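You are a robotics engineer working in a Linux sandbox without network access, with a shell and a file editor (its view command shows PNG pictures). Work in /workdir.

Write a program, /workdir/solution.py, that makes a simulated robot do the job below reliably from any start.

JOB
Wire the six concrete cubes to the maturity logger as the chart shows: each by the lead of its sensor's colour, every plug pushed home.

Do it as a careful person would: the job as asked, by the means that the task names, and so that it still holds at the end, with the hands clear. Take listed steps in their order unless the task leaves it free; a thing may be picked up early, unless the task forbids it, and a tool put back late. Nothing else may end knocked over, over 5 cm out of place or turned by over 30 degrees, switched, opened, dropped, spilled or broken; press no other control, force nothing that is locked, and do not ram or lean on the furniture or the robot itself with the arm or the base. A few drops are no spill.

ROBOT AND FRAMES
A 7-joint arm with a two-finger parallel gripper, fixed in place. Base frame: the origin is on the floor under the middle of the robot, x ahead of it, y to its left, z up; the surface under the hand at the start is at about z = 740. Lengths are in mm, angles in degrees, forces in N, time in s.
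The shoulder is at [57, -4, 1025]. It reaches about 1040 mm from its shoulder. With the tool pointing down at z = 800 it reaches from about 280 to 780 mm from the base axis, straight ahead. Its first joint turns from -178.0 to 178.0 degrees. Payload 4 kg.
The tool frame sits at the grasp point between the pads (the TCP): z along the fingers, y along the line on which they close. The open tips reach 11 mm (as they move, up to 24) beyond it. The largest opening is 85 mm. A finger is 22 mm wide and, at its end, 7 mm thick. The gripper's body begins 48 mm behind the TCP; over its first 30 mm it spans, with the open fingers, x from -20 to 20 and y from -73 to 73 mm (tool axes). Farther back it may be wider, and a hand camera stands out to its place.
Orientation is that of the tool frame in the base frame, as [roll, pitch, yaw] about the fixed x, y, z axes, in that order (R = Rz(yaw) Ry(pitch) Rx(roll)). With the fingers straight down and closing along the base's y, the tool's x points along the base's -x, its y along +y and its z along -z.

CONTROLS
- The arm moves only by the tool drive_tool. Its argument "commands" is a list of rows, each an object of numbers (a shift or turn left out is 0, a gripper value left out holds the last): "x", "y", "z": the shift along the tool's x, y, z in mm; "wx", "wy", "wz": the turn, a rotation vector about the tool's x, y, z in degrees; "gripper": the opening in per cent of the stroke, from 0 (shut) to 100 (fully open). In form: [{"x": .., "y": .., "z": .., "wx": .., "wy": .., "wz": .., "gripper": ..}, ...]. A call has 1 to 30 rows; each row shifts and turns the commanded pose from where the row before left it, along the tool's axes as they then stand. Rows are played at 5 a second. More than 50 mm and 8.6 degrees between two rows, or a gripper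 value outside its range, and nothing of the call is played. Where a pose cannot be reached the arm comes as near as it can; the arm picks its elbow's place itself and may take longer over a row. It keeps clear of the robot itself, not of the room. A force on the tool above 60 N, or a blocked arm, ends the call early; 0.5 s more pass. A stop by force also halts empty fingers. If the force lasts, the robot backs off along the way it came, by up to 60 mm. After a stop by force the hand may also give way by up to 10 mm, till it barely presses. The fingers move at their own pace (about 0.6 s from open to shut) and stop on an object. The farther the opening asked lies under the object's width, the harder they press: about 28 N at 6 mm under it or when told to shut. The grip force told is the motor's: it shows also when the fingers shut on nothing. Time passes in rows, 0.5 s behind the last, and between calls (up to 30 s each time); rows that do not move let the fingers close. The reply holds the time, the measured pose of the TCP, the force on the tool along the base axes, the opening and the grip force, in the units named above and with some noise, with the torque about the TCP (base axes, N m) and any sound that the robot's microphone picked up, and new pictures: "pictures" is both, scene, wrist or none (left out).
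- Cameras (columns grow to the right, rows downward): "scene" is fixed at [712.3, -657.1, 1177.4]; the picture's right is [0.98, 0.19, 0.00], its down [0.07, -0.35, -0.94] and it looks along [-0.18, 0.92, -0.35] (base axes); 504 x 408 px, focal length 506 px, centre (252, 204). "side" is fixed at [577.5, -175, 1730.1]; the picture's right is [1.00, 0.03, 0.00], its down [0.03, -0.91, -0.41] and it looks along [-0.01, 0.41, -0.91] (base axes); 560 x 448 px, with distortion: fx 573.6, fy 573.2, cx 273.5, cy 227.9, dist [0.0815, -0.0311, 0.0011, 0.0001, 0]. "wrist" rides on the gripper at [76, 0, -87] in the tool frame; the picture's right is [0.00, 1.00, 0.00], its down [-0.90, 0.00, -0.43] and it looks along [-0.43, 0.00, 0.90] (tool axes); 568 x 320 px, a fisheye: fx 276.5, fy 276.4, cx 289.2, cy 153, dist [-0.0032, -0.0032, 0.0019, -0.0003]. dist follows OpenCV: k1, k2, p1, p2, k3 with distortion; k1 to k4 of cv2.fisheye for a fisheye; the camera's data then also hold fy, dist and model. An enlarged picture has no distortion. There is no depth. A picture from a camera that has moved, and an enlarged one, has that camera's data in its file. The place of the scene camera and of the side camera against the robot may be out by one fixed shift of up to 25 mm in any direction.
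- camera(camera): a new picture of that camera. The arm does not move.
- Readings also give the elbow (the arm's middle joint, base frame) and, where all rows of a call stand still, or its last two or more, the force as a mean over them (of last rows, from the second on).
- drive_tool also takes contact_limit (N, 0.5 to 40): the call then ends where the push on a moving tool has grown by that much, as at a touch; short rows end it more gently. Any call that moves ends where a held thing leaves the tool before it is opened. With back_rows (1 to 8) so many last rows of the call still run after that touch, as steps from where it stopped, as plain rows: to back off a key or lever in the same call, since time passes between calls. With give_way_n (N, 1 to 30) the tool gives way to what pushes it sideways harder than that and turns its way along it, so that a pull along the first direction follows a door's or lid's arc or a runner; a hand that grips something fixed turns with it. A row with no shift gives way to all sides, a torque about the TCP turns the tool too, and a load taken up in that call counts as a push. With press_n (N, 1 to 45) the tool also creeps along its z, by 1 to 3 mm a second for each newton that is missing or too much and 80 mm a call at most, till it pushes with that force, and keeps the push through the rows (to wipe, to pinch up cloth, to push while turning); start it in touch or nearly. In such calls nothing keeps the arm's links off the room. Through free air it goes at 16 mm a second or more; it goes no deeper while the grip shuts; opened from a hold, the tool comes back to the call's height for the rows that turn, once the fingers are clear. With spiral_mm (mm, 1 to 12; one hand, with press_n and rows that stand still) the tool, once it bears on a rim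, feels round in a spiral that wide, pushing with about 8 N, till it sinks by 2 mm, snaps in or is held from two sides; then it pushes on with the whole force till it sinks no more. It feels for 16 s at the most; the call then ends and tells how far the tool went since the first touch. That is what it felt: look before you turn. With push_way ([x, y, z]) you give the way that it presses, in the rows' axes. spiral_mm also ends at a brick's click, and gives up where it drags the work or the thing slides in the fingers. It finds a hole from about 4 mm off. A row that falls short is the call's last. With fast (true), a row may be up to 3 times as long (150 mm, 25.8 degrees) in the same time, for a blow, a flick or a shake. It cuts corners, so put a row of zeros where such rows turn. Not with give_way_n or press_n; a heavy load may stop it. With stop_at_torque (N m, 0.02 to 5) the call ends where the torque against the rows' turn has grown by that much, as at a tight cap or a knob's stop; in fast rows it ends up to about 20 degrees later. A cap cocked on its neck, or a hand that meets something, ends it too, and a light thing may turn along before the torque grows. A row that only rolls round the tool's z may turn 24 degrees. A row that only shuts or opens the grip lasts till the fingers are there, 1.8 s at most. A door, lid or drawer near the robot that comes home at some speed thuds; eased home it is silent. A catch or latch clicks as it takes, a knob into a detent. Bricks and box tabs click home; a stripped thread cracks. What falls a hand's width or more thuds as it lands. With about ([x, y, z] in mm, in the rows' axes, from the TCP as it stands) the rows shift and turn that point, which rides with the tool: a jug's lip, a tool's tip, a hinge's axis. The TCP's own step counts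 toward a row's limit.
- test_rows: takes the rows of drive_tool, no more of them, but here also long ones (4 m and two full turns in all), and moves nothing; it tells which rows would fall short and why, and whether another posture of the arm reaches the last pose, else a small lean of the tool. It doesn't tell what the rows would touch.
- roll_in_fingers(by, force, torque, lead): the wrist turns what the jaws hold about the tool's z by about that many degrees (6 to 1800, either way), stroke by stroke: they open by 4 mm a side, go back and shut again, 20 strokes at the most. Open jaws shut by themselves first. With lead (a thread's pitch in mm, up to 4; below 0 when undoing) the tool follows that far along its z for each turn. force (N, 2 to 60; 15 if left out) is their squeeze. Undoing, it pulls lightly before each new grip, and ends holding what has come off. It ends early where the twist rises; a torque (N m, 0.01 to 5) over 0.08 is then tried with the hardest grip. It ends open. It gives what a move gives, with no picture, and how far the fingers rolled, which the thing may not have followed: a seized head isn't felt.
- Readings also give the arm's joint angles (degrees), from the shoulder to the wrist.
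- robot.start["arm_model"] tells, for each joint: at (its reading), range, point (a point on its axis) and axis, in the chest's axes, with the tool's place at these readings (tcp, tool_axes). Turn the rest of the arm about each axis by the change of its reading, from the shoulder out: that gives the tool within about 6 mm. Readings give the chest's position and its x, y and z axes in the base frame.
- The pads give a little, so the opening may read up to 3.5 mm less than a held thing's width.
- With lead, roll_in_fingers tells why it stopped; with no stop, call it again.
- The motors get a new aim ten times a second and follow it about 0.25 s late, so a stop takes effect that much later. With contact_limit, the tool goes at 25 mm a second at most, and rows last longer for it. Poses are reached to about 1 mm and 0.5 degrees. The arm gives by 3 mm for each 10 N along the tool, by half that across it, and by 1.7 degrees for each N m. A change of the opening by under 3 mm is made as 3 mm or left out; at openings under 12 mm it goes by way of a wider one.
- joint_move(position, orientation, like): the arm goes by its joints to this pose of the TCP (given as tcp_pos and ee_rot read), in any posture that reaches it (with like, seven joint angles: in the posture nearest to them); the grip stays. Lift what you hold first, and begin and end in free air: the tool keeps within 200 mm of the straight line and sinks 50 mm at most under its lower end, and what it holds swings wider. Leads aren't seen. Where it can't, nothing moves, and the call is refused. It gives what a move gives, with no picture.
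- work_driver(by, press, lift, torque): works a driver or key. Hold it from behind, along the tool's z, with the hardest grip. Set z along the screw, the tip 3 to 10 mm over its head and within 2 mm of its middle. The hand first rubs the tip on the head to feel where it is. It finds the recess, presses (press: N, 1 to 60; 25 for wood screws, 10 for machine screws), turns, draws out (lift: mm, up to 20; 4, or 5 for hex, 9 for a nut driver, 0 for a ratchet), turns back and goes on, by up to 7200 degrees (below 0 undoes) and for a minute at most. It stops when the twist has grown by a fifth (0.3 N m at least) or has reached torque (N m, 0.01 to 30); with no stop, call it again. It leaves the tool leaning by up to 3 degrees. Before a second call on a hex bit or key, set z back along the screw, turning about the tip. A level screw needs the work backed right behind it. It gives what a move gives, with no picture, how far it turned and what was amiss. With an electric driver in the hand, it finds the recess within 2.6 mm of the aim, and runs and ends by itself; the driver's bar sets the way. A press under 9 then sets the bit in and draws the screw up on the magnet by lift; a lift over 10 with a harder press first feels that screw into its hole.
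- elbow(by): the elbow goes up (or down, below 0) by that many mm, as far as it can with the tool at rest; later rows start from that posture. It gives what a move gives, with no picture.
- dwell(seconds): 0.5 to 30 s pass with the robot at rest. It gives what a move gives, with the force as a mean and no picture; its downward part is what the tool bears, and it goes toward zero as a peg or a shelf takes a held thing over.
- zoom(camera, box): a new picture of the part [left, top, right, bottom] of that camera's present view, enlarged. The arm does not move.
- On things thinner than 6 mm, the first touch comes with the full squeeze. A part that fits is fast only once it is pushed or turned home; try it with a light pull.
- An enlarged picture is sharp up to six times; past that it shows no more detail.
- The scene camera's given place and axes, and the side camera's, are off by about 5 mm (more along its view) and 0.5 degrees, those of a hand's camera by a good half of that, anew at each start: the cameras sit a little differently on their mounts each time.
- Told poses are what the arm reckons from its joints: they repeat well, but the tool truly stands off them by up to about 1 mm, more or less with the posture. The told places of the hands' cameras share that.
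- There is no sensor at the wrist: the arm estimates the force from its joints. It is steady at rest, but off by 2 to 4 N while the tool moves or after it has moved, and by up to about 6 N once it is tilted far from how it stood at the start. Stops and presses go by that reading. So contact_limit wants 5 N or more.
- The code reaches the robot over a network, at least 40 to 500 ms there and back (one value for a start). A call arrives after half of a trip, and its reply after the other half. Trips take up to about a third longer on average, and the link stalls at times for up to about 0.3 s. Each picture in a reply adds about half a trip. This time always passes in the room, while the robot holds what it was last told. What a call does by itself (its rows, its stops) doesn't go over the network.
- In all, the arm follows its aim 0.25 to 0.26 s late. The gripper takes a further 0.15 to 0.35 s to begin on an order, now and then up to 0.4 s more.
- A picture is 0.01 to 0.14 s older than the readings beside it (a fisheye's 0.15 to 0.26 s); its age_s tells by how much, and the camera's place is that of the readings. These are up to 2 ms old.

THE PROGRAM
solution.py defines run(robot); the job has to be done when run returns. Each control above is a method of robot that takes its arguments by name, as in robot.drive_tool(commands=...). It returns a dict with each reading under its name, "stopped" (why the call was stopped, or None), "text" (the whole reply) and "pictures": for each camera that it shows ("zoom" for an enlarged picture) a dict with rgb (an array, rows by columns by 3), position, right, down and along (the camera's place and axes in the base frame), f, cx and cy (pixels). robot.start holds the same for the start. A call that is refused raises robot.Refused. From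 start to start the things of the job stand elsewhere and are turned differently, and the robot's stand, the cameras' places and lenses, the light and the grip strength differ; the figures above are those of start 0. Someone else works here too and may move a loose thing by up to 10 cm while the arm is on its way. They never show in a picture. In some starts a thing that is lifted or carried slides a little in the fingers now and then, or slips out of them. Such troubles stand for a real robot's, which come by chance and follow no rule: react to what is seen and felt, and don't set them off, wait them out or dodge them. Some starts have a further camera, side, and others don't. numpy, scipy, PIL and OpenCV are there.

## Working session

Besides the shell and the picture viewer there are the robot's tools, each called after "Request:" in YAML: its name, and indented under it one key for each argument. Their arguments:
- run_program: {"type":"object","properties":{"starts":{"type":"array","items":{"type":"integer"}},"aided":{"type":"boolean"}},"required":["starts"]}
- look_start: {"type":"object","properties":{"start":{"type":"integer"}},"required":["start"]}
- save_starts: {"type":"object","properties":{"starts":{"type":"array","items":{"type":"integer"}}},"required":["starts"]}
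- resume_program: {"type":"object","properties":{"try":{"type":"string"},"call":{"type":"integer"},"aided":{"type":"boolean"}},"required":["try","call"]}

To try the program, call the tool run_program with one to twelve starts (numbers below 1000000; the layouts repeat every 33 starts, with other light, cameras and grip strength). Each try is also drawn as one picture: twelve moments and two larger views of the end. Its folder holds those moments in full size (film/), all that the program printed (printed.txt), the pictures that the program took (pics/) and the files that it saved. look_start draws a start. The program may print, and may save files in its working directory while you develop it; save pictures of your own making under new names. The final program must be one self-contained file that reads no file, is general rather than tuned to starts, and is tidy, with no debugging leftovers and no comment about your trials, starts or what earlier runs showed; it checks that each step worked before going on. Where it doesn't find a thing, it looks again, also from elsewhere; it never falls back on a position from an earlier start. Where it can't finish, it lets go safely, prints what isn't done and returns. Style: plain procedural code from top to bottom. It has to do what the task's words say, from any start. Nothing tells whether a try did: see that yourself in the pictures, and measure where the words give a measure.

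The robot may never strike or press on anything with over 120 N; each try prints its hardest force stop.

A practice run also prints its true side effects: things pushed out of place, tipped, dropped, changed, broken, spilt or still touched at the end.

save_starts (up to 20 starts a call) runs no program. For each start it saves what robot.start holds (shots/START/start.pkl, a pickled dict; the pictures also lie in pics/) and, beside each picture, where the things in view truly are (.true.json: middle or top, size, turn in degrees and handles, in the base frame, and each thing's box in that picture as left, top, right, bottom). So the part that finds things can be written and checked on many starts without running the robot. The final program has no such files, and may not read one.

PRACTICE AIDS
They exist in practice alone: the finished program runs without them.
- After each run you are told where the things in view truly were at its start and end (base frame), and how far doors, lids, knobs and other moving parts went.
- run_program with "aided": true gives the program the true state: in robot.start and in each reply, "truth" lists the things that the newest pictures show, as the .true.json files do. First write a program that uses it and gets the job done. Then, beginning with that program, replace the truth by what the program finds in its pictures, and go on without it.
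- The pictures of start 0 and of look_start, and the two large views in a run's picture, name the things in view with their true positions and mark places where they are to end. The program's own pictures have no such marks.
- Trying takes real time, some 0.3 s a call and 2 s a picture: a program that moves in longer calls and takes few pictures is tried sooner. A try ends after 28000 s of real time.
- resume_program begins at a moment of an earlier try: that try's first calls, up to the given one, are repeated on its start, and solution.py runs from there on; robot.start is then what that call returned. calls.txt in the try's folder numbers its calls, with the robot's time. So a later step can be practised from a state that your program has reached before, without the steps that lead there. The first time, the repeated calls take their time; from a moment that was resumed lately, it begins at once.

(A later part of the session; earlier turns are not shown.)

```bash
cd /workdir; cat dev/p8_plug.py; cat dev/seat.py
```

```text
# ---------------------------------------------------------------- plugging in

def socket_place(job, colour, end):
    if end == "sensor":
        return job["sensors"][colour]
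    return socket_places(from_bench(job, [0, 0, LOGGER_TOP]), job["angle"])[job["channels"][colour] - 1]


def upright_at(held, hole, facing):
    """The poses with a held plug upright and its tip at a hole."""
    return pose_with(held["middle"] + PIN_TIP * held["pin"], hole, facing, -np.degrees(np.arctan2(held["pin"][0], held["pin"][2])))


def plugging_pose(job, held, hole):
    """The pose in which to put a held plug into a hole, with the hand on the side away from the leads if it can be."""
    facing = job["angle"] + np.arange(-180, 180, 5.0)
    poses = upright_at(held, hole, facing)
    spare = spare_at(job, poses, [-16, 30]).max(1)
    lowest = shifted(poses, UP * -14)
    room = hand_room(job, lowest, 18)
    cost = 0.2 * np.abs(wrap(facing - heading(hole - from_bench(job, [0, 600, 0])))) + habit(job, poses)
    cost += 2 * np.maximum(7 - spare, 0) + 2 * np.maximum(8 - room, 0) + 1000 * ((spare < 1.5) | (room < -1))
    cost += np.clip(5 - hand_room(job, lowest, 18, job["stems"].values()), 0, 15)
    return poses[cost.argmin()]


def carrying_costs(job, held, hole):
    """For each posture of the arm at a grasp, how much harder than from the best it is to carry the plug to a hole."""
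    over_hole, lifted = shifted(plugging_pose(job, held, hole), UP * 30), shifted(held["pose"], UP * 35)
    spare = spare_at(job, over_hole, [0, -45])[0]
    start_costs = np.maximum(14 - spare, 0) + 200 * np.maximum(2 - spare, 0)
    costs, _ = ways_to(job, over_hole, postures(job, over_hole)[0][0], start_costs, lifted, True, CARRY_HEIGHT, 35)
    return np.minimum(2 * (costs - costs.min()), 300)


def next_aim(tried):
    """Where by a hole to set the pin down, along the hand's facing and across it: the likeliest place not yet tried."""
    aims = np.transpose(combinations(np.arange(-5, 6, 0.25), np.arange(-3, 3.1, 0.5)))
    near_tried = (cdist(aims, np.reshape(tried, (-1, 2))) < 1.8).any(1)
    return aims[np.argmin(np.linalg.norm((aims - [1, 0]) * [1, 1.7], axis=1) + 20 * near_tried)]


def feel_for_hole(job, held, grip, hole, facing):
    """Set the pin down at a hole; where it doesn't sink in, look where it has landed and aim anew.

    Tells how the plug sits in the fingers once it is in, or None.
    """
    ways, tried = level(np.array([facing, facing + 90])), []
    for _ in range(7):
        pose = upright_at(grip, hole + next_aim(tried) @ ways, facing)
        rise = max(hole[2] + 4 - tip_of(job, grip)[2], 2 * len(tried[:1]))
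        go(job, shifted(present_pose(job), UP * rise), shifted(pose, UP * (4 if tried else 18)), shifted(pose, UP * 4), step=12)
        go(job, shifted(pose, UP * -16), step=1.6, contact_limit=12)
        depth, before = pose[2] - present_pose(job)[2], grip
        grip = look_at_grip(job, held, (grip["slide"] - 9, grip["slide"] + 4))
        log(job, " poke", next_aim(tried), "depth", depth, "fit", grip["slide"], round(grip["swing"]), grip["score"], "tip", np.r_[ways @ (tip_of(job, grip) - hole), (tip_of(job, grip) - hole)[2]])  # DEV
        if not holding(job) or grip["score"] < 0.5 or abs(grip["swing"] - before["swing"]) > 14:
            break
        if depth > 5.8 and tip_of(job, grip)[2] < hole[2] - 4.5:
            return dict(before, middle=before["middle"] + min(grip["slide"] - before["slide"], 0) * before["pin"])
        if not sits_well(grip, 5):
            break
        tried.append(ways @ (tip_of(job, grip) - hole))
    go(job, shifted(present_pose(job), UP * (30 + max(depth, 0))), step=10)
    return None


def tip_of(job, grip):
    return in_base(present_pose(job), [grip["middle"] + PIN_TIP * grip["pin"]])[0]


def set_in(job, held, end, blind):
    """Carry a held plug to its socket and stand it in the hole; 'blind' allows that where the hole doesn't show.

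    Tells the pose in which the fingers can then push on the plug's shoulder, or None, and whether the hole showed.
    """
    hole = socket_place(job, held["colour"], end)
    pose = plugging_pose(job, held, hole)
    if not travel(job, shifted(pose, UP * 30), CARRY_HEIGHT, 45):
        log(job, " CARRY FAILED", job["reading"]["gripper_width"])  # DEV
        job["failed"].append(pose)
        return None, True
    picture = close_up(job, hole + 35 * UP, 58)
    grip = grip_seen(picture, present_pose(job), held, (-14, 12))
    seen, match = hole_near(picture, hole, 4 if end == "logger" else 15)
    shows = match > 0.7 + 0.012 * np.linalg.norm(seen - hole)
    log(job, " hole", "facing", wrap(pose[3] - job["angle"]), match, (seen - hole) @ level(np.array([pose[3], pose[3] + 90])).T, "fit", grip["slide"], round(grip["swing"]), grip["score"])  # DEV
    job["held"] = held  # DEV
    if holding(job) and sits_well(grip, 4) and (shows or blind):
        grip = feel_for_hole(job, held, grip, seen if shows else hole, pose[3])
        if grip:
            now = present_pose(job)
            shoulder = in_base(now, [grip["middle"] + BARREL_BACK * grip["pin"]])[0]
            return pose_with(PAD_CORNER, shoulder + 3 * UP, now[3], np.clip(now[4], -50, -30)), shows
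    return None, shows


def bear_down(job, clicks):
    """Push straight down harder and harder till a click is heard, seat the plug with one more push and ease off.

    A plug jams under a small sideways force and topples if the hand follows it far, so the hand gives way only a little.
    """
    pose = present_pose(job)
    ways = np.array([-UP, -level(pose[3]), -level(pose[3] + 90)])
    at_rest = np.array(note(job, job["robot"].dwell(seconds=0.5))["wrist_force"])

    def push_with(wanted, most):
        moved = ways @ (in_base(present_pose(job), [PAD_CORNER]) - in_base(pose, [PAD_CORNER]))[0]
        step = GIVE * (wanted + ways @ (job["reading"]["wrist_force"] - at_rest))
        step[1:] = np.clip(moved[1:] + step[1:], -1.5, 1.5) - moved[1:]
        step = np.clip(step, [-25, -3, -3], [most, 3, 3])
        shift = (step - [0, 0.1 * step[0], 0]) @ ways @ hand_axes(pose) / 3
        note(job, job["robot"].drive_tool(commands=[dict(zip("xyz", map(float, shift)))] * 3 + [{"x": 0.0}] * 3))
        log(job, "  bear", wanted, step, -ways @ (job["reading"]["wrist_force"] - at_rest), -ways @ (in_base(present_pose(job), [PAD_CORNER]) - in_base(pose, [PAD_CORNER]))[0], job["reading"]["gripper_width"], job["clicks"] - clicks, job["reading"]["stopped"] or "")  # DEV

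    for wanted in PUSHES:
        if job["clicks"] > clicks or job["reading"]["stopped"] or present_pose(job)[2] < pose[2] - 18:
            break
        push_with(wanted, 10)
    if job["clicks"] > clicks:
        push_with((26, 0, 0), 10)
    push_with((3, 0, 0), 0)


def push_home(job, pose, clicks):
    """Shut the fingers on the boot of a plug that stands in its socket and push it home. Tells whether they met it."""
    met, misses = False, 0
    for _ in range(4):
        set_fingers(job, 19)
        for _ in range(3):
            if miss(job, pose) > 2:
                go(job, pose, step=10)
        width = set_fingers(job, 0)
        log(job, " boot", width, (present_pose(job) - pose)[:3])  # DEV
        if width > 9:
            pose = shifted(pose, UP * 3)
        elif width > 2:
            met = True
            bear_down(job, clicks)
        else:
            met, misses, pose = False, misses + 1, shifted(pose, UP * -2.5)
        log(job, " push", width, "click", job["clicks"] - clicks)  # DEV
        close_up(job, in_base(pose, [PAD_CORNER])[0] - 13 * UP, 40)  # DEV
        if met and job["clicks"] > clicks or misses == 2:
            break
    return met


def note_plug(job, colour, end, stands):
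    """Add or remove the obstacles that a plug in a socket and its lead make."""
    hole = socket_place(job, colour, end)
    for kind, size in (("obstacles", [11, 11, 38]), ("stems", [8, 8, 90]), ("cables", [70, 70, 80])):
        job[kind].pop((colour, end, "plug"), None)
        if stands:
            job[kind][colour, end, "plug"] = block(hole + UP * size[2] / 2, job["angle"], size)


def hole_open(picture, hole):
    return hole_near(picture, hole, 6)[1] > 0.8


def finish_plug(job, colour, end, clicks):
    """Push a standing plug home and draw the hand back; it no longer counts as standing if it clicked or is gone."""
    pose, hole = job["standing"][colour, end], socket_place(job, colour, end)
    away = -45 * hand_axes(pose)[:, 2]
    if miss(job, pose) > 40:
        set_fingers(job, 30)
        if not travel(job, shifted(pose, away), onward=35):
            return
    met = push_home(job, pose, clicks)
    let_go(job, 20, away)
    if job["clicks"] > clicks:
        job["plugged"].add((colour, end))
    elif met and not hole_open(close_up(job, hole + 15 * UP, 50), hole):
        note_plug(job, colour, end, True)
        return
    del job["standing"][colour, end]
    note_plug(job, colour, end, job["clicks"] > clicks)


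def stand_plug(job, colour, end):
    """Find a loose plug of a colour and stand it in its socket, trying again where a step fails.

    Tells the pose in which to push on it, or None, and the count of clicks before it went in.
    """
    other = "sensor" if end == "logger" else "logger"
    anchor = socket_place(job, colour, other) if (colour, other, "plug") in job["obstacles"] else None
    held, laid, swings, blind, in_doubt = None, None, 0, end == "logger", False
    for _ in range(14):
        hole, clicks = socket_place(job, colour, end), job["clicks"]
        if held and held["firm"]:
            pose, shows = set_in(job, held, end, blind)
            if pose is not None:
                return pose, clicks
            held = dict(held, firm=False) if holding(job) else None
            in_doubt = not (shows or blind)
        elif held:
            held, laid = lay_down(job, held, anchor, hole, may_swing=not in_doubt and swings % 3 < 2)
            job["fallen"], swings = False, swings + 1
        else:
            if in_doubt:
                find_cube_again(job, colour)
                blind, in_doubt = True, False
            if laid:
                pose = grasp_poses(laid["place"] - PINCH * level(laid["heading"]), laid["heading"], PICK_TILT, 0, OPENING)
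                plug, grasp, laid = laid, {"kind": "plugging", "pose": pose}, None
            else:
                plug, grasp = choose_plug(job, colour)
                if not plug:
                    break
            plug, grasp = come_over(job, plug, grasp, hole)
            held = plug and take(job, plug, grasp)
    if held:
        lay_down(job, held, anchor, hole, may_swing=False)
    return None, job["clicks"]


def connect(job, colour, end):
    """Put a plug of a colour into the logger or the sensor and push it home."""
    job.update(failed=[], missed=[], mistaken=[], fallen=False)
    log(job, "==", colour, end)  # DEV
    for _ in range(3):
        clicks = job["clicks"]
        if (colour, end) not in job["standing"]:
            pose, clicks = stand_plug(job, colour, end)
            if pose is None:
                return
            job["standing"][colour, end] = pose
        finish_plug(job, colour, end, clicks)
        if (colour, end) in job["plugged"] or (colour, end) in job["standing"]:
            return
        job["fallen"] = True


def lead_order(job):
    """The colours in the order of work: a lead before those it lies on, and else the one nearest to the row first.

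    A lead drawn out from under a loose one drags it along, and a far lead would come to lie on the nearer ones.
    """
    lies_on = np.zeros((len(COLOURS),) * 2, bool)
    for along in (250, -250):
        place = from_bench(job, [along, 215, BENCH_Z])
        lies_on |= crossings(look_at(job, place, 370, 220, 0, job["angle"] + 90), place, 250) > 0
    place, distance, least = bench_views(job, FIRST_VIEWS)[0]
    picture = overview(job, place, distance)
    plugs = [loose_plugs(job, picture, colour, place, 0.7 * distance, least) for colour in COLOURS]
    aways = np.array([np.mean([to_bench(job, plug["place"])[1] for plug in pair] or [400]) for pair in plugs])
    drawbacks = 1000 * lies_on.T + np.maximum(aways[:, None] - aways, 0)
    order = min(permutations(range(len(COLOURS))), key=lambda order: np.triu(drawbacks[np.ix_(order, order)]).sum())
    log(job, "order", [COLOURS[i] for i in order], [COLOURS[i][0] + "/" + COLOURS[j][0] for i, j in zip(*np.nonzero(lies_on))])  # DEV
    return [COLOURS[index] for index in order]


def inspect(job):
    """Look along the row and strike every socket whose hole shows off the list of those that are done."""
    for along in (-315, 0, 315):
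        picture = look_at(job, from_bench(job, [along, 20, CUBE_TOP]), 340, 200, 15)
        for colour, end in sorted(job["plugged"]):
            hole = socket_place(job, colour, end)
            if abs(to_bench(job, hole)[0] - along) < 180 and hole_open(picture, hole):
                log(job, "DOUBT", colour, end)  # DEV
                if hole_open(look_at(job, hole, 220, 50, 35, job["angle"] + 90), hole):
                    log(job, "OPEN", colour, end)  # DEV
                    job["plugged"].remove((colour, end))
                    note_plug(job, colour, end, False)
        log(job, "moved", moved_cubes(job, picture, along))  # DEV


def run(robot):
    job = {"robot": robot, "reading": robot.start, "arm": arm_sizes(robot.start), "camera error": np.zeros(6), "clicks": 0,
           "obstacles": {}, "walls": [POST], "cables": {}, "stems": {}, "sensors": {}, "standing": {}, "plugged": set(),
           "failed": [], "missed": [], "mistaken": []}
    job["lens"] = lens_in_tool(job)
    for step, thing in ((find_logger, "logger"), (find_cubes, "six cubes"), (find_chart, "chart")):
        if not step(job):
            print(f"Nothing is wired: the {thing} could not be made out.")
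            return
    job["first"] = dict(job["sensors"])  # DEV
    ends = left = [(colour, end) for colour in lead_order(job) for end in ("logger", "sensor")]
    for _ in range(3):
        for colour, end in left:
            connect(job, colour, end)
        inspect(job)
        left = [item for item in ends if item not in job["plugged"]]
        if not left:
            break
    for colour, end in left:
        print(f"Not done: the {colour} lead is not home in its {end}.")
    print("plugged", len(job["plugged"]), "t", job["reading"]["t"])  # DEV
def socket_seen(picture, hole, end):
    """Where a socket's ring or a sensor stands, by the part of its outline that a plug can't hide, and how well that matches."""
    arcs = [(RING_RADIUS, 0, np.arange(-120, 121, 3))]
    if end == "sensor":
        arcs = [(SENSOR_RADIUS, CUBE_TOP - SENSOR_TOP, np.arange(-81, 82, 3)), (SENSOR_RADIUS - 1, 0, np.r_[111:151:3, -150:-110:3])]
    towards, middle = heading(picture["position"] - hole), project(picture, hole)
    outline, onward = (project(picture, np.vstack([hole + z * UP + radius * level(towards + turn + around) for radius, z, around in arcs]))
                       for turn in (0, 1))
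    match = outline_match(edge_directions(np.float32(picture["rgb"])), (outline - middle) * [1, -1], 90 - heading(onward - outline))
    grid = top_grid(hole, 3 if end == "logger" else 14, 0.2)
    match = np.nan_to_num(sample(picture, grid, cv2.GaussianBlur(match, (0, 0), 1.5)))
    return grid.reshape(-1, 3)[match.argmax()], match.max()


def rise_at(picture, hole):
    """How far a plug stands above its seat, by where its black boot begins, and how clear that step is."""
    towards = heading(picture["position"] - hole)
    heights = BARREL_FRONT - BARREL_BACK + np.arange(-8, 16, 0.1)
    strip = hole + heights[:, None, None] * UP + BOOT_RADIUS * level(towards + np.arange(-24, 25, 6))
    light = np.log(np.nan_to_num(sample(picture, strip).max(2)) + 20).mean(1)
    steps = np.correlate(light, np.r_[np.ones(25), -np.ones(25)] / 25, "valid")
    return heights[25 + steps.argmax()] - (BARREL_FRONT - BARREL_BACK), steps.max()
```

```bash
cd /workdir; cat dev/p7_*.py
```

```text
# ---------------------------------------------------------------- taking a plug

def lead_masks(picture, grid):
    """For each colour, where its lead shows on a grid of points."""
    shares = {name: np.nan_to_num(sample(picture, grid, share)) for name, share in shares_of(picture).items()}
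    shares["white"] = cv2.morphologyEx(shares["white"], cv2.MORPH_TOPHAT, disc(17))
    return [cv2.morphologyEx(np.uint8(shares[name] > 0.5), cv2.MORPH_OPEN, np.ones((2, 2))) for name in COLOURS]


def crossings(picture, centre, half):
    """For each two colours, how often the first one's lead lies on the second one's, which then seems to end beside it."""
    masks = lead_masks(picture, top_grid(np.array([*centre[:2], BENCH_Z + 3]), half, 1.0))
    for mask in masks:
        _, labels, stats, _ = cv2.connectedComponentsWithStats(mask)
        mask[np.hypot(stats[:, cv2.CC_STAT_WIDTH], stats[:, cv2.CC_STAT_HEIGHT])[labels] < 24] = 0
    near = [cv2.dilate(mask, np.ones((3, 3))) for mask in masks]
    downs, rights = np.mgrid[-12:13, -12:13]
    counts = np.zeros((len(masks), len(masks)))
    for under, mask in enumerate(masks):
        area, *sums = (cv2.filter2D(np.float32(mask), -1, np.float32((np.hypot(downs, rights) < 12.5) * part)) for part in (1, downs, rights))
        inward = np.array(sums) / np.maximum(area, 1)
        for row, column in zip(*peaks(mask * np.hypot(*inward) * (area < 90), 4.0, 9)):
            beyond = np.array([[row], [column]]) - inward[:, row, column, None] * [0.4, 0.8, 1.2, 1.6, 2.0]
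            rows, columns = np.clip(np.round(beyond).astype(int), 0, len(mask) - 1)
            counts[:, under] += [over != under and other[rows, columns].any() for over, other in enumerate(near)]
    return counts / 2


def gap_map(grid, taken):
    return {"corner": grid[0, 0], "gaps": cv2.distanceTransform(np.uint8(~taken), cv2.DIST_L2, 5)}


def gaps_at(gap_map, points):
    """How far points are from the nearest thing on a map."""
    index = np.round((points[..., :2] - gap_map["corner"][:2]) * [1, -1]).astype(int)
    inside = ((index >= 0) & (index < len(gap_map["gaps"]))).all(-1)
    index = np.clip(index, 0, len(gap_map["gaps"]) - 1)
    return gap_map["gaps"][index[..., 1], index[..., 0]] * inside


def clutter_map(picture, centre, half):
    """A map of where leads lie on the bench or it isn't seen."""
    grid = top_grid(np.array([*centre[:2], BENCH_Z + 3]), half, 1.0)
    return gap_map(grid, np.any(lead_masks(picture, grid), 0) | np.isnan(sample(picture, grid)[..., 0]))


def follow_lead(own_map, start, way):
    """Points 6 mm apart along a lead from its plug's boot on, with the lead's heading at each."""
    points, ways, lost = [start], [way], 0
    turns = np.arange(-36, 37, 3.0)
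    while len(points) < 36 and lost < 3:
        ahead = points[-1] + np.arange(3, 13, 1.5)[:, None, None] * level(ways[-1] + turns)
        sides = [gaps_at(own_map, ahead + side * level(ways[-1] + turns + 90)) for side in (-1.5, 0, 1.5)]
        misfit = np.minimum(sides, 4).mean((0, 1)) + 0.012 * np.abs(turns)
        lost = lost + 1 if misfit.min() > 1.6 else 0
        ways.append(ways[-1] + turns[misfit.argmin()])
        points.append(points[-1] + 6 * level(ways[-1]))
    return np.array(points[:len(points) - lost]), np.array(ways[:len(ways) - lost])


def surroundings(picture, plug):
    """Maps of all leads, of other colours and of other plugs round a plug; its own lead; and where others lie across it."""
    z = plug["place"][2] - 3
    grid = top_grid(np.array([*plug["place"][:2], z]), 240, 1.0)
    masks, unseen = lead_masks(picture, grid), np.isnan(sample(picture, grid)[..., 0])
    shown, pin = at_height(picture, project(picture, plug["place"]), z), level(plug["heading"])
    along, across = (grid - shown) @ pin, np.abs((grid - shown) @ level(plug["heading"] + 90))
    outside = (np.abs(along) > 30) | (across > PLUG_RADIUS + 2)
    own = masks.pop(COLOURS.index(plug["colour"])) > 0
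    others, thick = np.zeros_like(own), np.zeros_like(own)
    for mask in masks:
        _, labels = cv2.connectedComponents(mask)
        others |= (mask > 0) & (np.bincount(labels.ravel(), outside.ravel())[labels] > 30)
    for mask in masks + [np.uint8(own & outside)]:
        thick |= cv2.dilate(cv2.erode(mask, disc(8)), disc(13)) > 0
    covers = others & (across < 3.5) & (along > BOOT_END) & (along < BARREL_FRONT + 2)
    return {"leads": gap_map(grid, others | own & outside | unseen), "others": gap_map(grid, others | unseen),
            "plugs": gap_map(grid, thick), "covers": grid[covers] + 8 * UP if covers.sum() > 10 else np.zeros((0, 3)),
            "lead": follow_lead(gap_map(grid, own), shown + BOOT_END * pin, plug["heading"] + 180)}


def pad_corners(opening):
    return np.array([(x, y, PAD_END) for x in (-PAD_HALF, PAD_HALF) for y in (-opening / 2 - 6, opening / 2 + 6)])


def grasp_poses(place, facing, tilt, roll, opening):
    """Poses with the pads' lower ends round a plug's axis at a place, and just touching what it lies on."""
    facing, tilt, roll = np.broadcast_arrays(facing, tilt, roll)
    pinch = np.stack([-8 * np.clip(tilt / 25, -1, 1), 0 * tilt, 0 * tilt + PAD_END - 4], -1)
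    poses = pose_with(pinch, place, facing, tilt, roll)
    poses[..., 2] += place[..., 2] - PLUG_RADIUS - in_base(poses, pad_corners(opening))[..., 2].min(-1)
    return poses


def crowding(gap_map, poses, opening, inner=7.0):
    """The share of the fingers' way down and inwards that runs over something on a map."""
    along, across = combinations(np.arange(-10, 11, 4), np.arange(inner, opening / 2 + 8, 2.5))
    ways = level(poses[:, 3:4] + [0, 90])
    middles = in_base(poses, pad_corners(0))
    weights = np.exp(-(middles[..., 2:] - middles[..., 2:].min(1, keepdims=True)) / 8)
    middles = (middles * weights).sum(1) / weights.sum(1)
    points = middles[:, None] + np.c_[np.r_[along, along], np.r_[across, -across]] @ ways
    return (gaps_at(gap_map, points) < 1).mean(1)


def traps(near, poses):
    """Which grasps would get a lead that lies across the plug between the fingers."""
    in_tool = (near["covers"] - poses[:, None, :3]) @ hand_axes(poses)
    return (np.abs(in_tool[..., 0]) < PAD_HALF + 6).any(1)


def reachable(job, poses, spare):
    """Which poses the arm can take and also come down to from above."""
    return spare_at(job, poses, [0, HOVER]).max(1) > spare


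def habit(job, poses):
    """A cost that favours the grasp over which the hand already stands, and shuns those like one that failed."""
    cost = 12.0 * (miss(job, shifted(poses, UP * HOVER)) > 70)
    for failed in job["failed"]:
        apart = np.linalg.norm(poses[:, :3] - failed[:3], axis=1) + 0.4 * np.abs(wrap(poses[:, 3:] - failed[3:])).sum(1)
        cost += 4 * np.maximum(20 - apart, 0)
    return cost


def plugging_grasp(job, plug, near):
    """The grasp from behind in which a plug can be pushed home, if there is reach and room for it."""
    turn, behind = combinations([0, -8, 8, -16, 16], PINCH + np.array([0, -1.5, 2]))
    poses = grasp_poses(plug["place"] - behind[:, None] * level(plug["heading"]), plug["heading"] + turn, PICK_TILT, 0, OPENING)
    crowd, room = crowding(near["leads"], poses, OPENING), hand_room(job, poses, OPENING)
    cost = np.abs(turn) + 2 * np.abs(behind - PINCH) + 300 * crowd + np.maximum(12 - room, 0) + habit(job, poses)
    good = reachable(job, poses, 3) & (room > 4) & (crowd < 0.04) & (cost < 60)
    if not good.any():
        return None
    return {"kind": "plugging", "pose": poses[good][cost[good].argmin()], "opening": OPENING, "cost": cost[good].min(), "height": 1.2}


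def fetching_grasp(job, plug, near):
    """Any grasp in which a plug can be moved to a better place; held upright, the pads can stay above the leads beside it."""
    best, off_top = None, UP * 6 * (plug["place"][2] > PLUG_Z)
    misses = sum(np.linalg.norm(place - plug["place"]) < 15 for place in job["missed"])
    for opening, turns in ((18, [0]), (OPENING, [0, -10, 10]), (32, [-20, 20, -30, 30]), (40, [-40, 40])):
        turn, about, tilt, roll, behind = combinations(turns, [0, 180], np.arange(-30, 56, 10), np.arange(-14, 15, 7), [9, 3, -4, -9])
        poses = grasp_poses(plug["place"] - behind[:, None] * level(plug["heading"]),
                            plug["heading"] + turn + about, tilt, roll, opening)
        cost = 50 + 0.02 * turn ** 2 + 0.12 * roll ** 2 + 0.1 * np.abs(tilt - 15) + 0.3 * np.abs(behind - 3) + 4 * (opening < OPENING)
        cost += 15 * (about > 0) + 45 * (np.abs(roll) > 10) + 25 * misses
        good = reachable(job, poses, 3) & ~traps(near, poses)
        poses, cost, upright = poses[good], cost[good], ((np.abs(tilt) <= 10) & (roll == 0))[good]
        if good.any():
            room, crowd = hand_room(job, shifted(poses, off_top), opening), crowding(near["leads"], poses, opening)
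            cost += np.where(upright, 70, 200) * crowd + 500 * crowding(near["plugs"], poses, opening)
            cost += 600 * crowding(near["others"], poses, opening, 1.0) * (len(near["covers"]) > 0)
            cost += 2 * np.maximum(12 - room, 0) + 1000 * (room < 3) + habit(job, poses)
            pick = cost.argmin()
            if cost[pick] < (best["cost"] if best else 1000):
                best = {"kind": "fetching", "pose": poses[pick], "opening": opening, "cost": cost[pick],
                        "height": 3.6 if upright[pick] and crowd[pick] > 0.02 else 1.2}
    return best


def drawing_grasp(job, plug, near):
    """A grasp on a plug's lead, by which it can be drawn out from among other things."""
    (points, ways), best = near["lead"], None
    numbers = [number for number in range(2, len(points) - 1) if number < 12 or number % 2]
    for opening, turns in ((18, [0, -20, 20]), (32, [-40, 40]), (40, [-55, 55])) if numbers and plug["place"][2] == PLUG_Z else ():
        number, turn, about, tilt = combinations(numbers, turns, [0, 180], [-25, 0, 15, 30, 45])
        poses = grasp_poses(points[number.astype(int)] + 3 * UP, ways[number.astype(int)] + turn + about, tilt, 0, opening)
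        room = hand_room(job, poses, opening)
        cost = 95 + 0.8 * number + 0.015 * turn ** 2 + 0.1 * np.abs(tilt - 15) + 2 * np.maximum(12 - room, 0) + habit(job, poses)
        cost += 500 * (crowding(near["others"], poses, opening, 1.0) + crowding(near["plugs"], poses, opening, 1.0))
        cost += 1000 * ((room < 3) | traps(near, poses) | ~reachable(job, poses, 3))
        if cost.min() < (best["cost"] if best else 1000):
            best = {"kind": "drawing", "pose": poses[cost.argmin()], "opening": opening, "cost": cost.min(), "height": 0.6}
    return best


def grasp_for(job, plug, picture):
    """The best grasp for a plug, with the way in which to slide it out if a lead lies across it."""
    near = surroundings(picture, plug)
    if plug["score"] > 0.55 and plug["place"][2] == PLUG_Z and len(near["covers"]) == 0:
        grasp = plugging_grasp(job, plug, near)
        if grasp:
            return grasp
    grasps = [grasp for grasp in (fetching_grasp(job, plug, near), drawing_grasp(job, plug, near)) if grasp]
    if not grasps:
        return None
    grasp = min(grasps, key=lambda grasp: grasp["cost"])
    pinch = in_base(grasp["pose"], [[0, 0, PAD_END]])[0]
    if len(near["covers"]):
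        grasp["way out"] = level(heading(pinch - near["covers"].mean(0)))
    grasp["alone"] = grasp["kind"] == "fetching" and gaps_at(near["others"], near["lead"][0][:5]).min() > 3 and "way out" not in grasp
    return grasp


def hidden(job, picture, place):
    """Whether something that stands on the bench is between the camera and a place."""
    line = np.linspace(place, picture["position"], 80)
    return room_for(line, 0.0, job["obstacles"].values()) < 0


def loose_plugs(job, picture, colour, near, half, least):
    """The loose plugs of a colour round a place, leaving out faint ones next to clear ones or found wrong before."""
    plugs = [plug for plug in plugs_in(picture, colour, near, half)
             if plug["score"] > least and not hidden(job, picture, plug["place"]) and rests(job, plug["place"])
             and (plug["score"] > 0.7 or all(np.linalg.norm(plug["place"] - place) > 15 for place in job["mistaken"]))]
    return [plug for plug in plugs if plug["score"] > plugs[0]["score"] - 0.35]


def rests(job, place):
    """Whether there is something under a place for a plug to lie on."""
    return room_for(place[None], PLUG_RADIUS + 2, [BENCH, *job["obstacles"].values()]) < 0


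def overview(job, place, distance):
    picture = look_at(job, place, distance, 0.62 * distance)
    if distance == FIRST_VIEWS[0][2]:
        job["clutter"] = clutter_map(picture, place, 260)
    return picture


def bench_views(job, views):
    return [(from_bench(job, [along, away, PLUG_Z]), distance, least) for along, away, distance, least in views]


def search_views(job, colour):
    """Where to look for a plug: on the bench, on the logger and its cube (first, if it fell there), and in the corners."""
    tops = [from_bench(job, [0, 0, LOGGER_TOP]), np.array([*job["sensors"][colour][:2], CUBE_TOP])]
    first, on_top = bench_views(job, FIRST_VIEWS), [(top + PLUG_RADIUS * UP, 260, 0.5) for top in tops]
    return (on_top + first if job["fallen"] else first + on_top) + bench_views(job, MORE_VIEWS)


def choose_plug(job, colour):
    """A loose plug of a colour and a grasp for it; of two, the one more hemmed in, as the other will be pulled about."""
    for place, distance, least in search_views(job, colour):
        picture = overview(job, place, distance)
        plugs = loose_plugs(job, picture, colour, place, 0.7 * distance, least)[:2]
        for plug in sorted(plugs, key=lambda plug: room_for(plug["place"][None], 0.0, job["obstacles"].values())):
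            grasp = grasp_for(job, plug, picture)
            log(job, colour, [(round(p["score"], 2), to_bench(job, p["place"]).round().tolist(), round(wrap(p["heading"] - job["angle"]))) for p in plugs], grasp and (grasp["kind"], round(grasp["cost"]), np.round(wrap(grasp["pose"][3:] - [plug["heading"], 0, 0])).tolist(), "way out" in grasp))  # DEV
            if grasp:
                job["fallen"] = plug["place"][2] > PLUG_Z
                return plug, grasp
    return None, None


def held_as(plug, pose):
    """A plug's middle and pin in the tool's frame once the fingers have shut on it at a pose."""
    axes = hand_axes(pose)
    along = np.cross([0, 1, 0], UP @ axes)
    along *= np.copysign(1, along @ (level(plug["heading"]) @ axes)) / np.linalg.norm(along)
    return {"colour": plug["colour"], "middle": (plug["place"] - pose[:3]) @ axes * [1, 0, 1], "pin": along, "pose": pose}


def come_over(job, plug, grasp, hole):
    """Bring the open fingers over a plug and look again from there, till the grasp stands."""
    for _ in range(4):
        hover, planned = shifted(grasp["pose"], UP * HOVER), grasp
        later_costs = carrying_costs(job, held_as(plug, grasp["pose"]), hole) if grasp["kind"] == "plugging" else 0.0
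        set_fingers(job, max([OPENING] + [wide for wide in (36, 48, 60) if hand_room(job, hover, wide)[0] > 10]))
        if not travel(job, hover, onward=HOVER, later_costs=later_costs):
            break
        picture = close_up(job, plug["place"], 100)
        plugs = loose_plugs(job, picture, plug["colour"], plug["place"], 60, 0.36)
        log(job, " near", [(round(p["score"], 2), (p["place"] - plug["place"]).round(1)[:2].tolist(), round(wrap(p["heading"] - plug["heading"]))) for p in plugs])  # DEV
        if not plugs and grasp["kind"] == "drawing":
            return plug, grasp
        if not plugs:
            job["mistaken"].append(plug["place"])
            break
        plug = min(plugs, key=lambda other: np.linalg.norm(other["place"] - plug["place"]))
        grasp = grasp_for(job, plug, picture)
        log(job, " grasp", grasp and (grasp["kind"], round(grasp["cost"]), "way out" in grasp, grasp.get("alone")))  # DEV
        if not grasp:
            break
        if miss(job, shifted(grasp["pose"], UP * HOVER)) < 70 and grasp["kind"] in (planned["kind"], "fetching"):
            return plug, grasp
    job["failed"].append(planned["pose"])
    return None, None


def take(job, plug, grasp):
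    """Lower the fingers round a plug and pick it up. Tells how it is held, or None."""
    if go(job, shifted(grasp["pose"], UP * HOVER), opening=grasp["opening"]):
        go(job, shifted(grasp["pose"], UP * 16), step=20)
    return pick_up(job, plug, grasp)


def shut_at(job, pose, height):
    """Feel for the ground with the open fingers and shut them just above it. Tells how high they touched, and their opening."""
    if not job["reading"]["stopped"]:
        go(job, shifted(pose, UP * -3), step=2.5, contact_limit=6)
    touch = present_pose(job)[2] - pose[2]
    if touch > 8:
        return touch, 0.0
    go(job, shifted(pose, UP * (touch + (height if touch < 2.2 else 0.3))))
    return touch, set_fingers(job, 0)


def pick_up(job, plug, grasp):
    """Shut the fingers on a plug and lift it. Tells how it is held, or None.

    For plugging, the grip is looked at first, and taken anew where the plug lies farther along than was thought.
    """
    pose, kind = grasp["pose"], grasp["kind"]
    for tries_left in (2, 1, 0):
        touch, width = shut_at(job, pose, grasp["height"])
        log(job, " take", kind, "touch", touch, "width", width, "miss", miss(job, pose), "up", grasp["height"])  # DEV
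        if not (0.8 < width < 9 if kind == "drawing" else 9 < width < 26):
            job["failed"].append(pose)
            if kind == "fetching":
                job["missed"].append(plug["place"])
            if plug["score"] < 0.7:
                job["mistaken"].append(plug["place"])
            let_go(job, grasp["opening"], UP * HOVER)
            return None
        held = dict(held_as(plug, present_pose(job)), firm=False, alone=grasp.get("alone", True))
        if kind != "plugging" or touch > 2.2 or width > 13.5:
            break
        grip = look_at_grip(job, held, (-24, 16))
        log(job, " grip", grip["slide"], round(grip["swing"]), grip["score"])  # DEV
        held["firm"], shift = sits_well(grip), (grip["slide"] + (4 if grip["slide"] > 4 else 1)) * level(plug["heading"])
        if held["firm"] or np.linalg.norm(shift) < 4 or not tries_left or hand_room(job, shifted(pose, shift), LOOSE_OPENING)[0] < 3:
            break
        plug, pose = dict(plug, place=plug["place"] + shift), shifted(pose, shift)
        set_fingers(job, LOOSE_OPENING)
        go(job, shifted(pose, UP * 2.5), step=6)
    if kind == "plugging" and not held["firm"]:
        job["failed"].append(pose)
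    slid = shifted(np.tile(present_pose(job), (4, 1)), np.outer([55, 35, 20, 0], grasp.get("way out", [0, 0, 0])) + 6 * UP)
    slid = slid[np.argmax(np.r_[(reachable(job, slid, 2) & (hand_room(job, slid, 12) > 5))[:3], True])]
    go(job, slid, shifted(slid, UP * 29), step=15)
    return held if holding(job) else None


def let_go(job, opening, away):
    set_fingers(job, opening)
    go(job, shifted(present_pose(job), away), step=15)


def free_spot(job, held, anchor):
    """The pose in which to lay a held plug down so that it can be taken from behind, and how it will then lie."""
    taken = held["pose"]
    place, way = in_base(taken, [held["middle"]])[0], heading(hand_axes(taken) @ held["pin"])
    along, away, turn = combinations(np.arange(-260, 261, 20), np.arange(90, 291, 20), np.arange(-180, 180, 15))
    spots = from_bench(job, np.c_[along, away, 0 * turn + PLUG_Z])
    poses = pose_with(held["middle"], spots, taken[3] + turn, taken[4], taken[5])
    poses[:, 2] = taken[2] + PLUG_Z - place[2]
    cost = 0.08 * np.linalg.norm(spots - place, axis=1) + 0.2 * np.abs(turn)
    gaps = gaps_at(job["clutter"], spots[:, None] + np.array([-25, -9, 5, 22])[:, None] * level(way + turn)[:, None])
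    cost += 3 * np.maximum([15, 32, 25, 15] - gaps, 0).sum(1)
    for failed in job["failed"]:
        cost += np.maximum(60 - np.linalg.norm(spots - failed[:3], axis=1), 0)
    if anchor is not None:
        cost += np.maximum(np.linalg.norm(spots - anchor, axis=1) - 350, 0)
    cheap = np.argsort(cost)[:3000]
    poses, spots, ways, cost = poses[cheap], spots[cheap], way + turn[cheap], cost[cheap]
    later = [grasp_poses(spots - PINCH * level(ways), ways + off, PICK_TILT, 0, OPENING) for off in (0, -12, 12)]
    cost += 1000 * (spare_at(job, poses, [0, HOVER]).max(1) < 3) + 500 * ~reachable(job, later[0], 8)
    cost += sum(20 * ~reachable(job, grasps, 5) for grasps in later[1:])
    cheap = np.argsort(cost)[:600]
    cost = cost[cheap] + 20 * np.maximum(15 - hand_room(job, poses[cheap], 32), 0)
    cost += sum(weight * np.maximum(15 - hand_room(job, grasps[cheap], OPENING), 0) for weight, grasps in zip((10, 1, 1), later))
    best = cheap[cost.argmin()]
    log(job, " spot", to_bench(job, spots[best])[:2], "turn", wrap(ways[best] - way), "cost", cost.min())  # DEV
    return poses[best], {"colour": held["colour"], "score": 1.0, "place": spots[best], "heading": ways[best]}


def swing_back(pose, plug):
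    """The poses through which the hand swings round a lying plug, from one grasp to the grasp from behind."""
    parts = np.linspace(0.2, 1, 5)
    return grasp_poses(plug["place"] - 8 * level(plug["heading"]), plug["heading"],
                       pose[4] + parts * (PICK_TILT - pose[4]), pose[5] * (1 - parts), LOOSE_OPENING)


def lay_down(job, held, anchor, hole, may_swing):
    """Carry a held plug to a free spot, for a better grip. Tells how it is then held, or else how it should lie.

    Where the hand can swing round to the grasp from behind, the fingers only loosen, so that the lead can't turn the plug away.
    """
    pose, plug = free_spot(job, held, anchor)
    swing, later_costs = swing_back(pose, plug), 0.0
    spare = spare_along(job, [pose, *swing[2::2], shifted(swing[-1], UP * 35)])[0]
    can_swing = may_swing and held["alone"] and held["pin"][0] > 0 and spare.max() > 2 and hand_room(job, swing, LOOSE_OPENING).min() > 4
    if can_swing:
        later_costs = carrying_costs(job, held_as(plug, swing[-1]), hole) / 2 + 400 * (spare < 2) + 3 * np.maximum(8 - spare, 0)
    there = travel(job, shifted(pose, UP * 15), 800, 15, later_costs) and holding(job)
    if holding(job):
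        now = present_pose(job)
        go(job, shifted(now, UP * (pose[2] + 0.5 - now[2])), step=4, contact_limit=8)
    log(job, " laid", there, miss(job, pose), job["reading"]["gripper_width"], "swing", can_swing)  # DEV
    if there and can_swing:
        set_fingers(job, LOOSE_OPENING)
        go(job, *shifted(swing, UP * 3), step=6)
        return pick_up(job, plug, {"kind": "plugging", "pose": swing[-1], "opening": OPENING, "height": 1.2}), None
    let_go(job, 28, UP * HOVER)
    return None, plug if there else None
```

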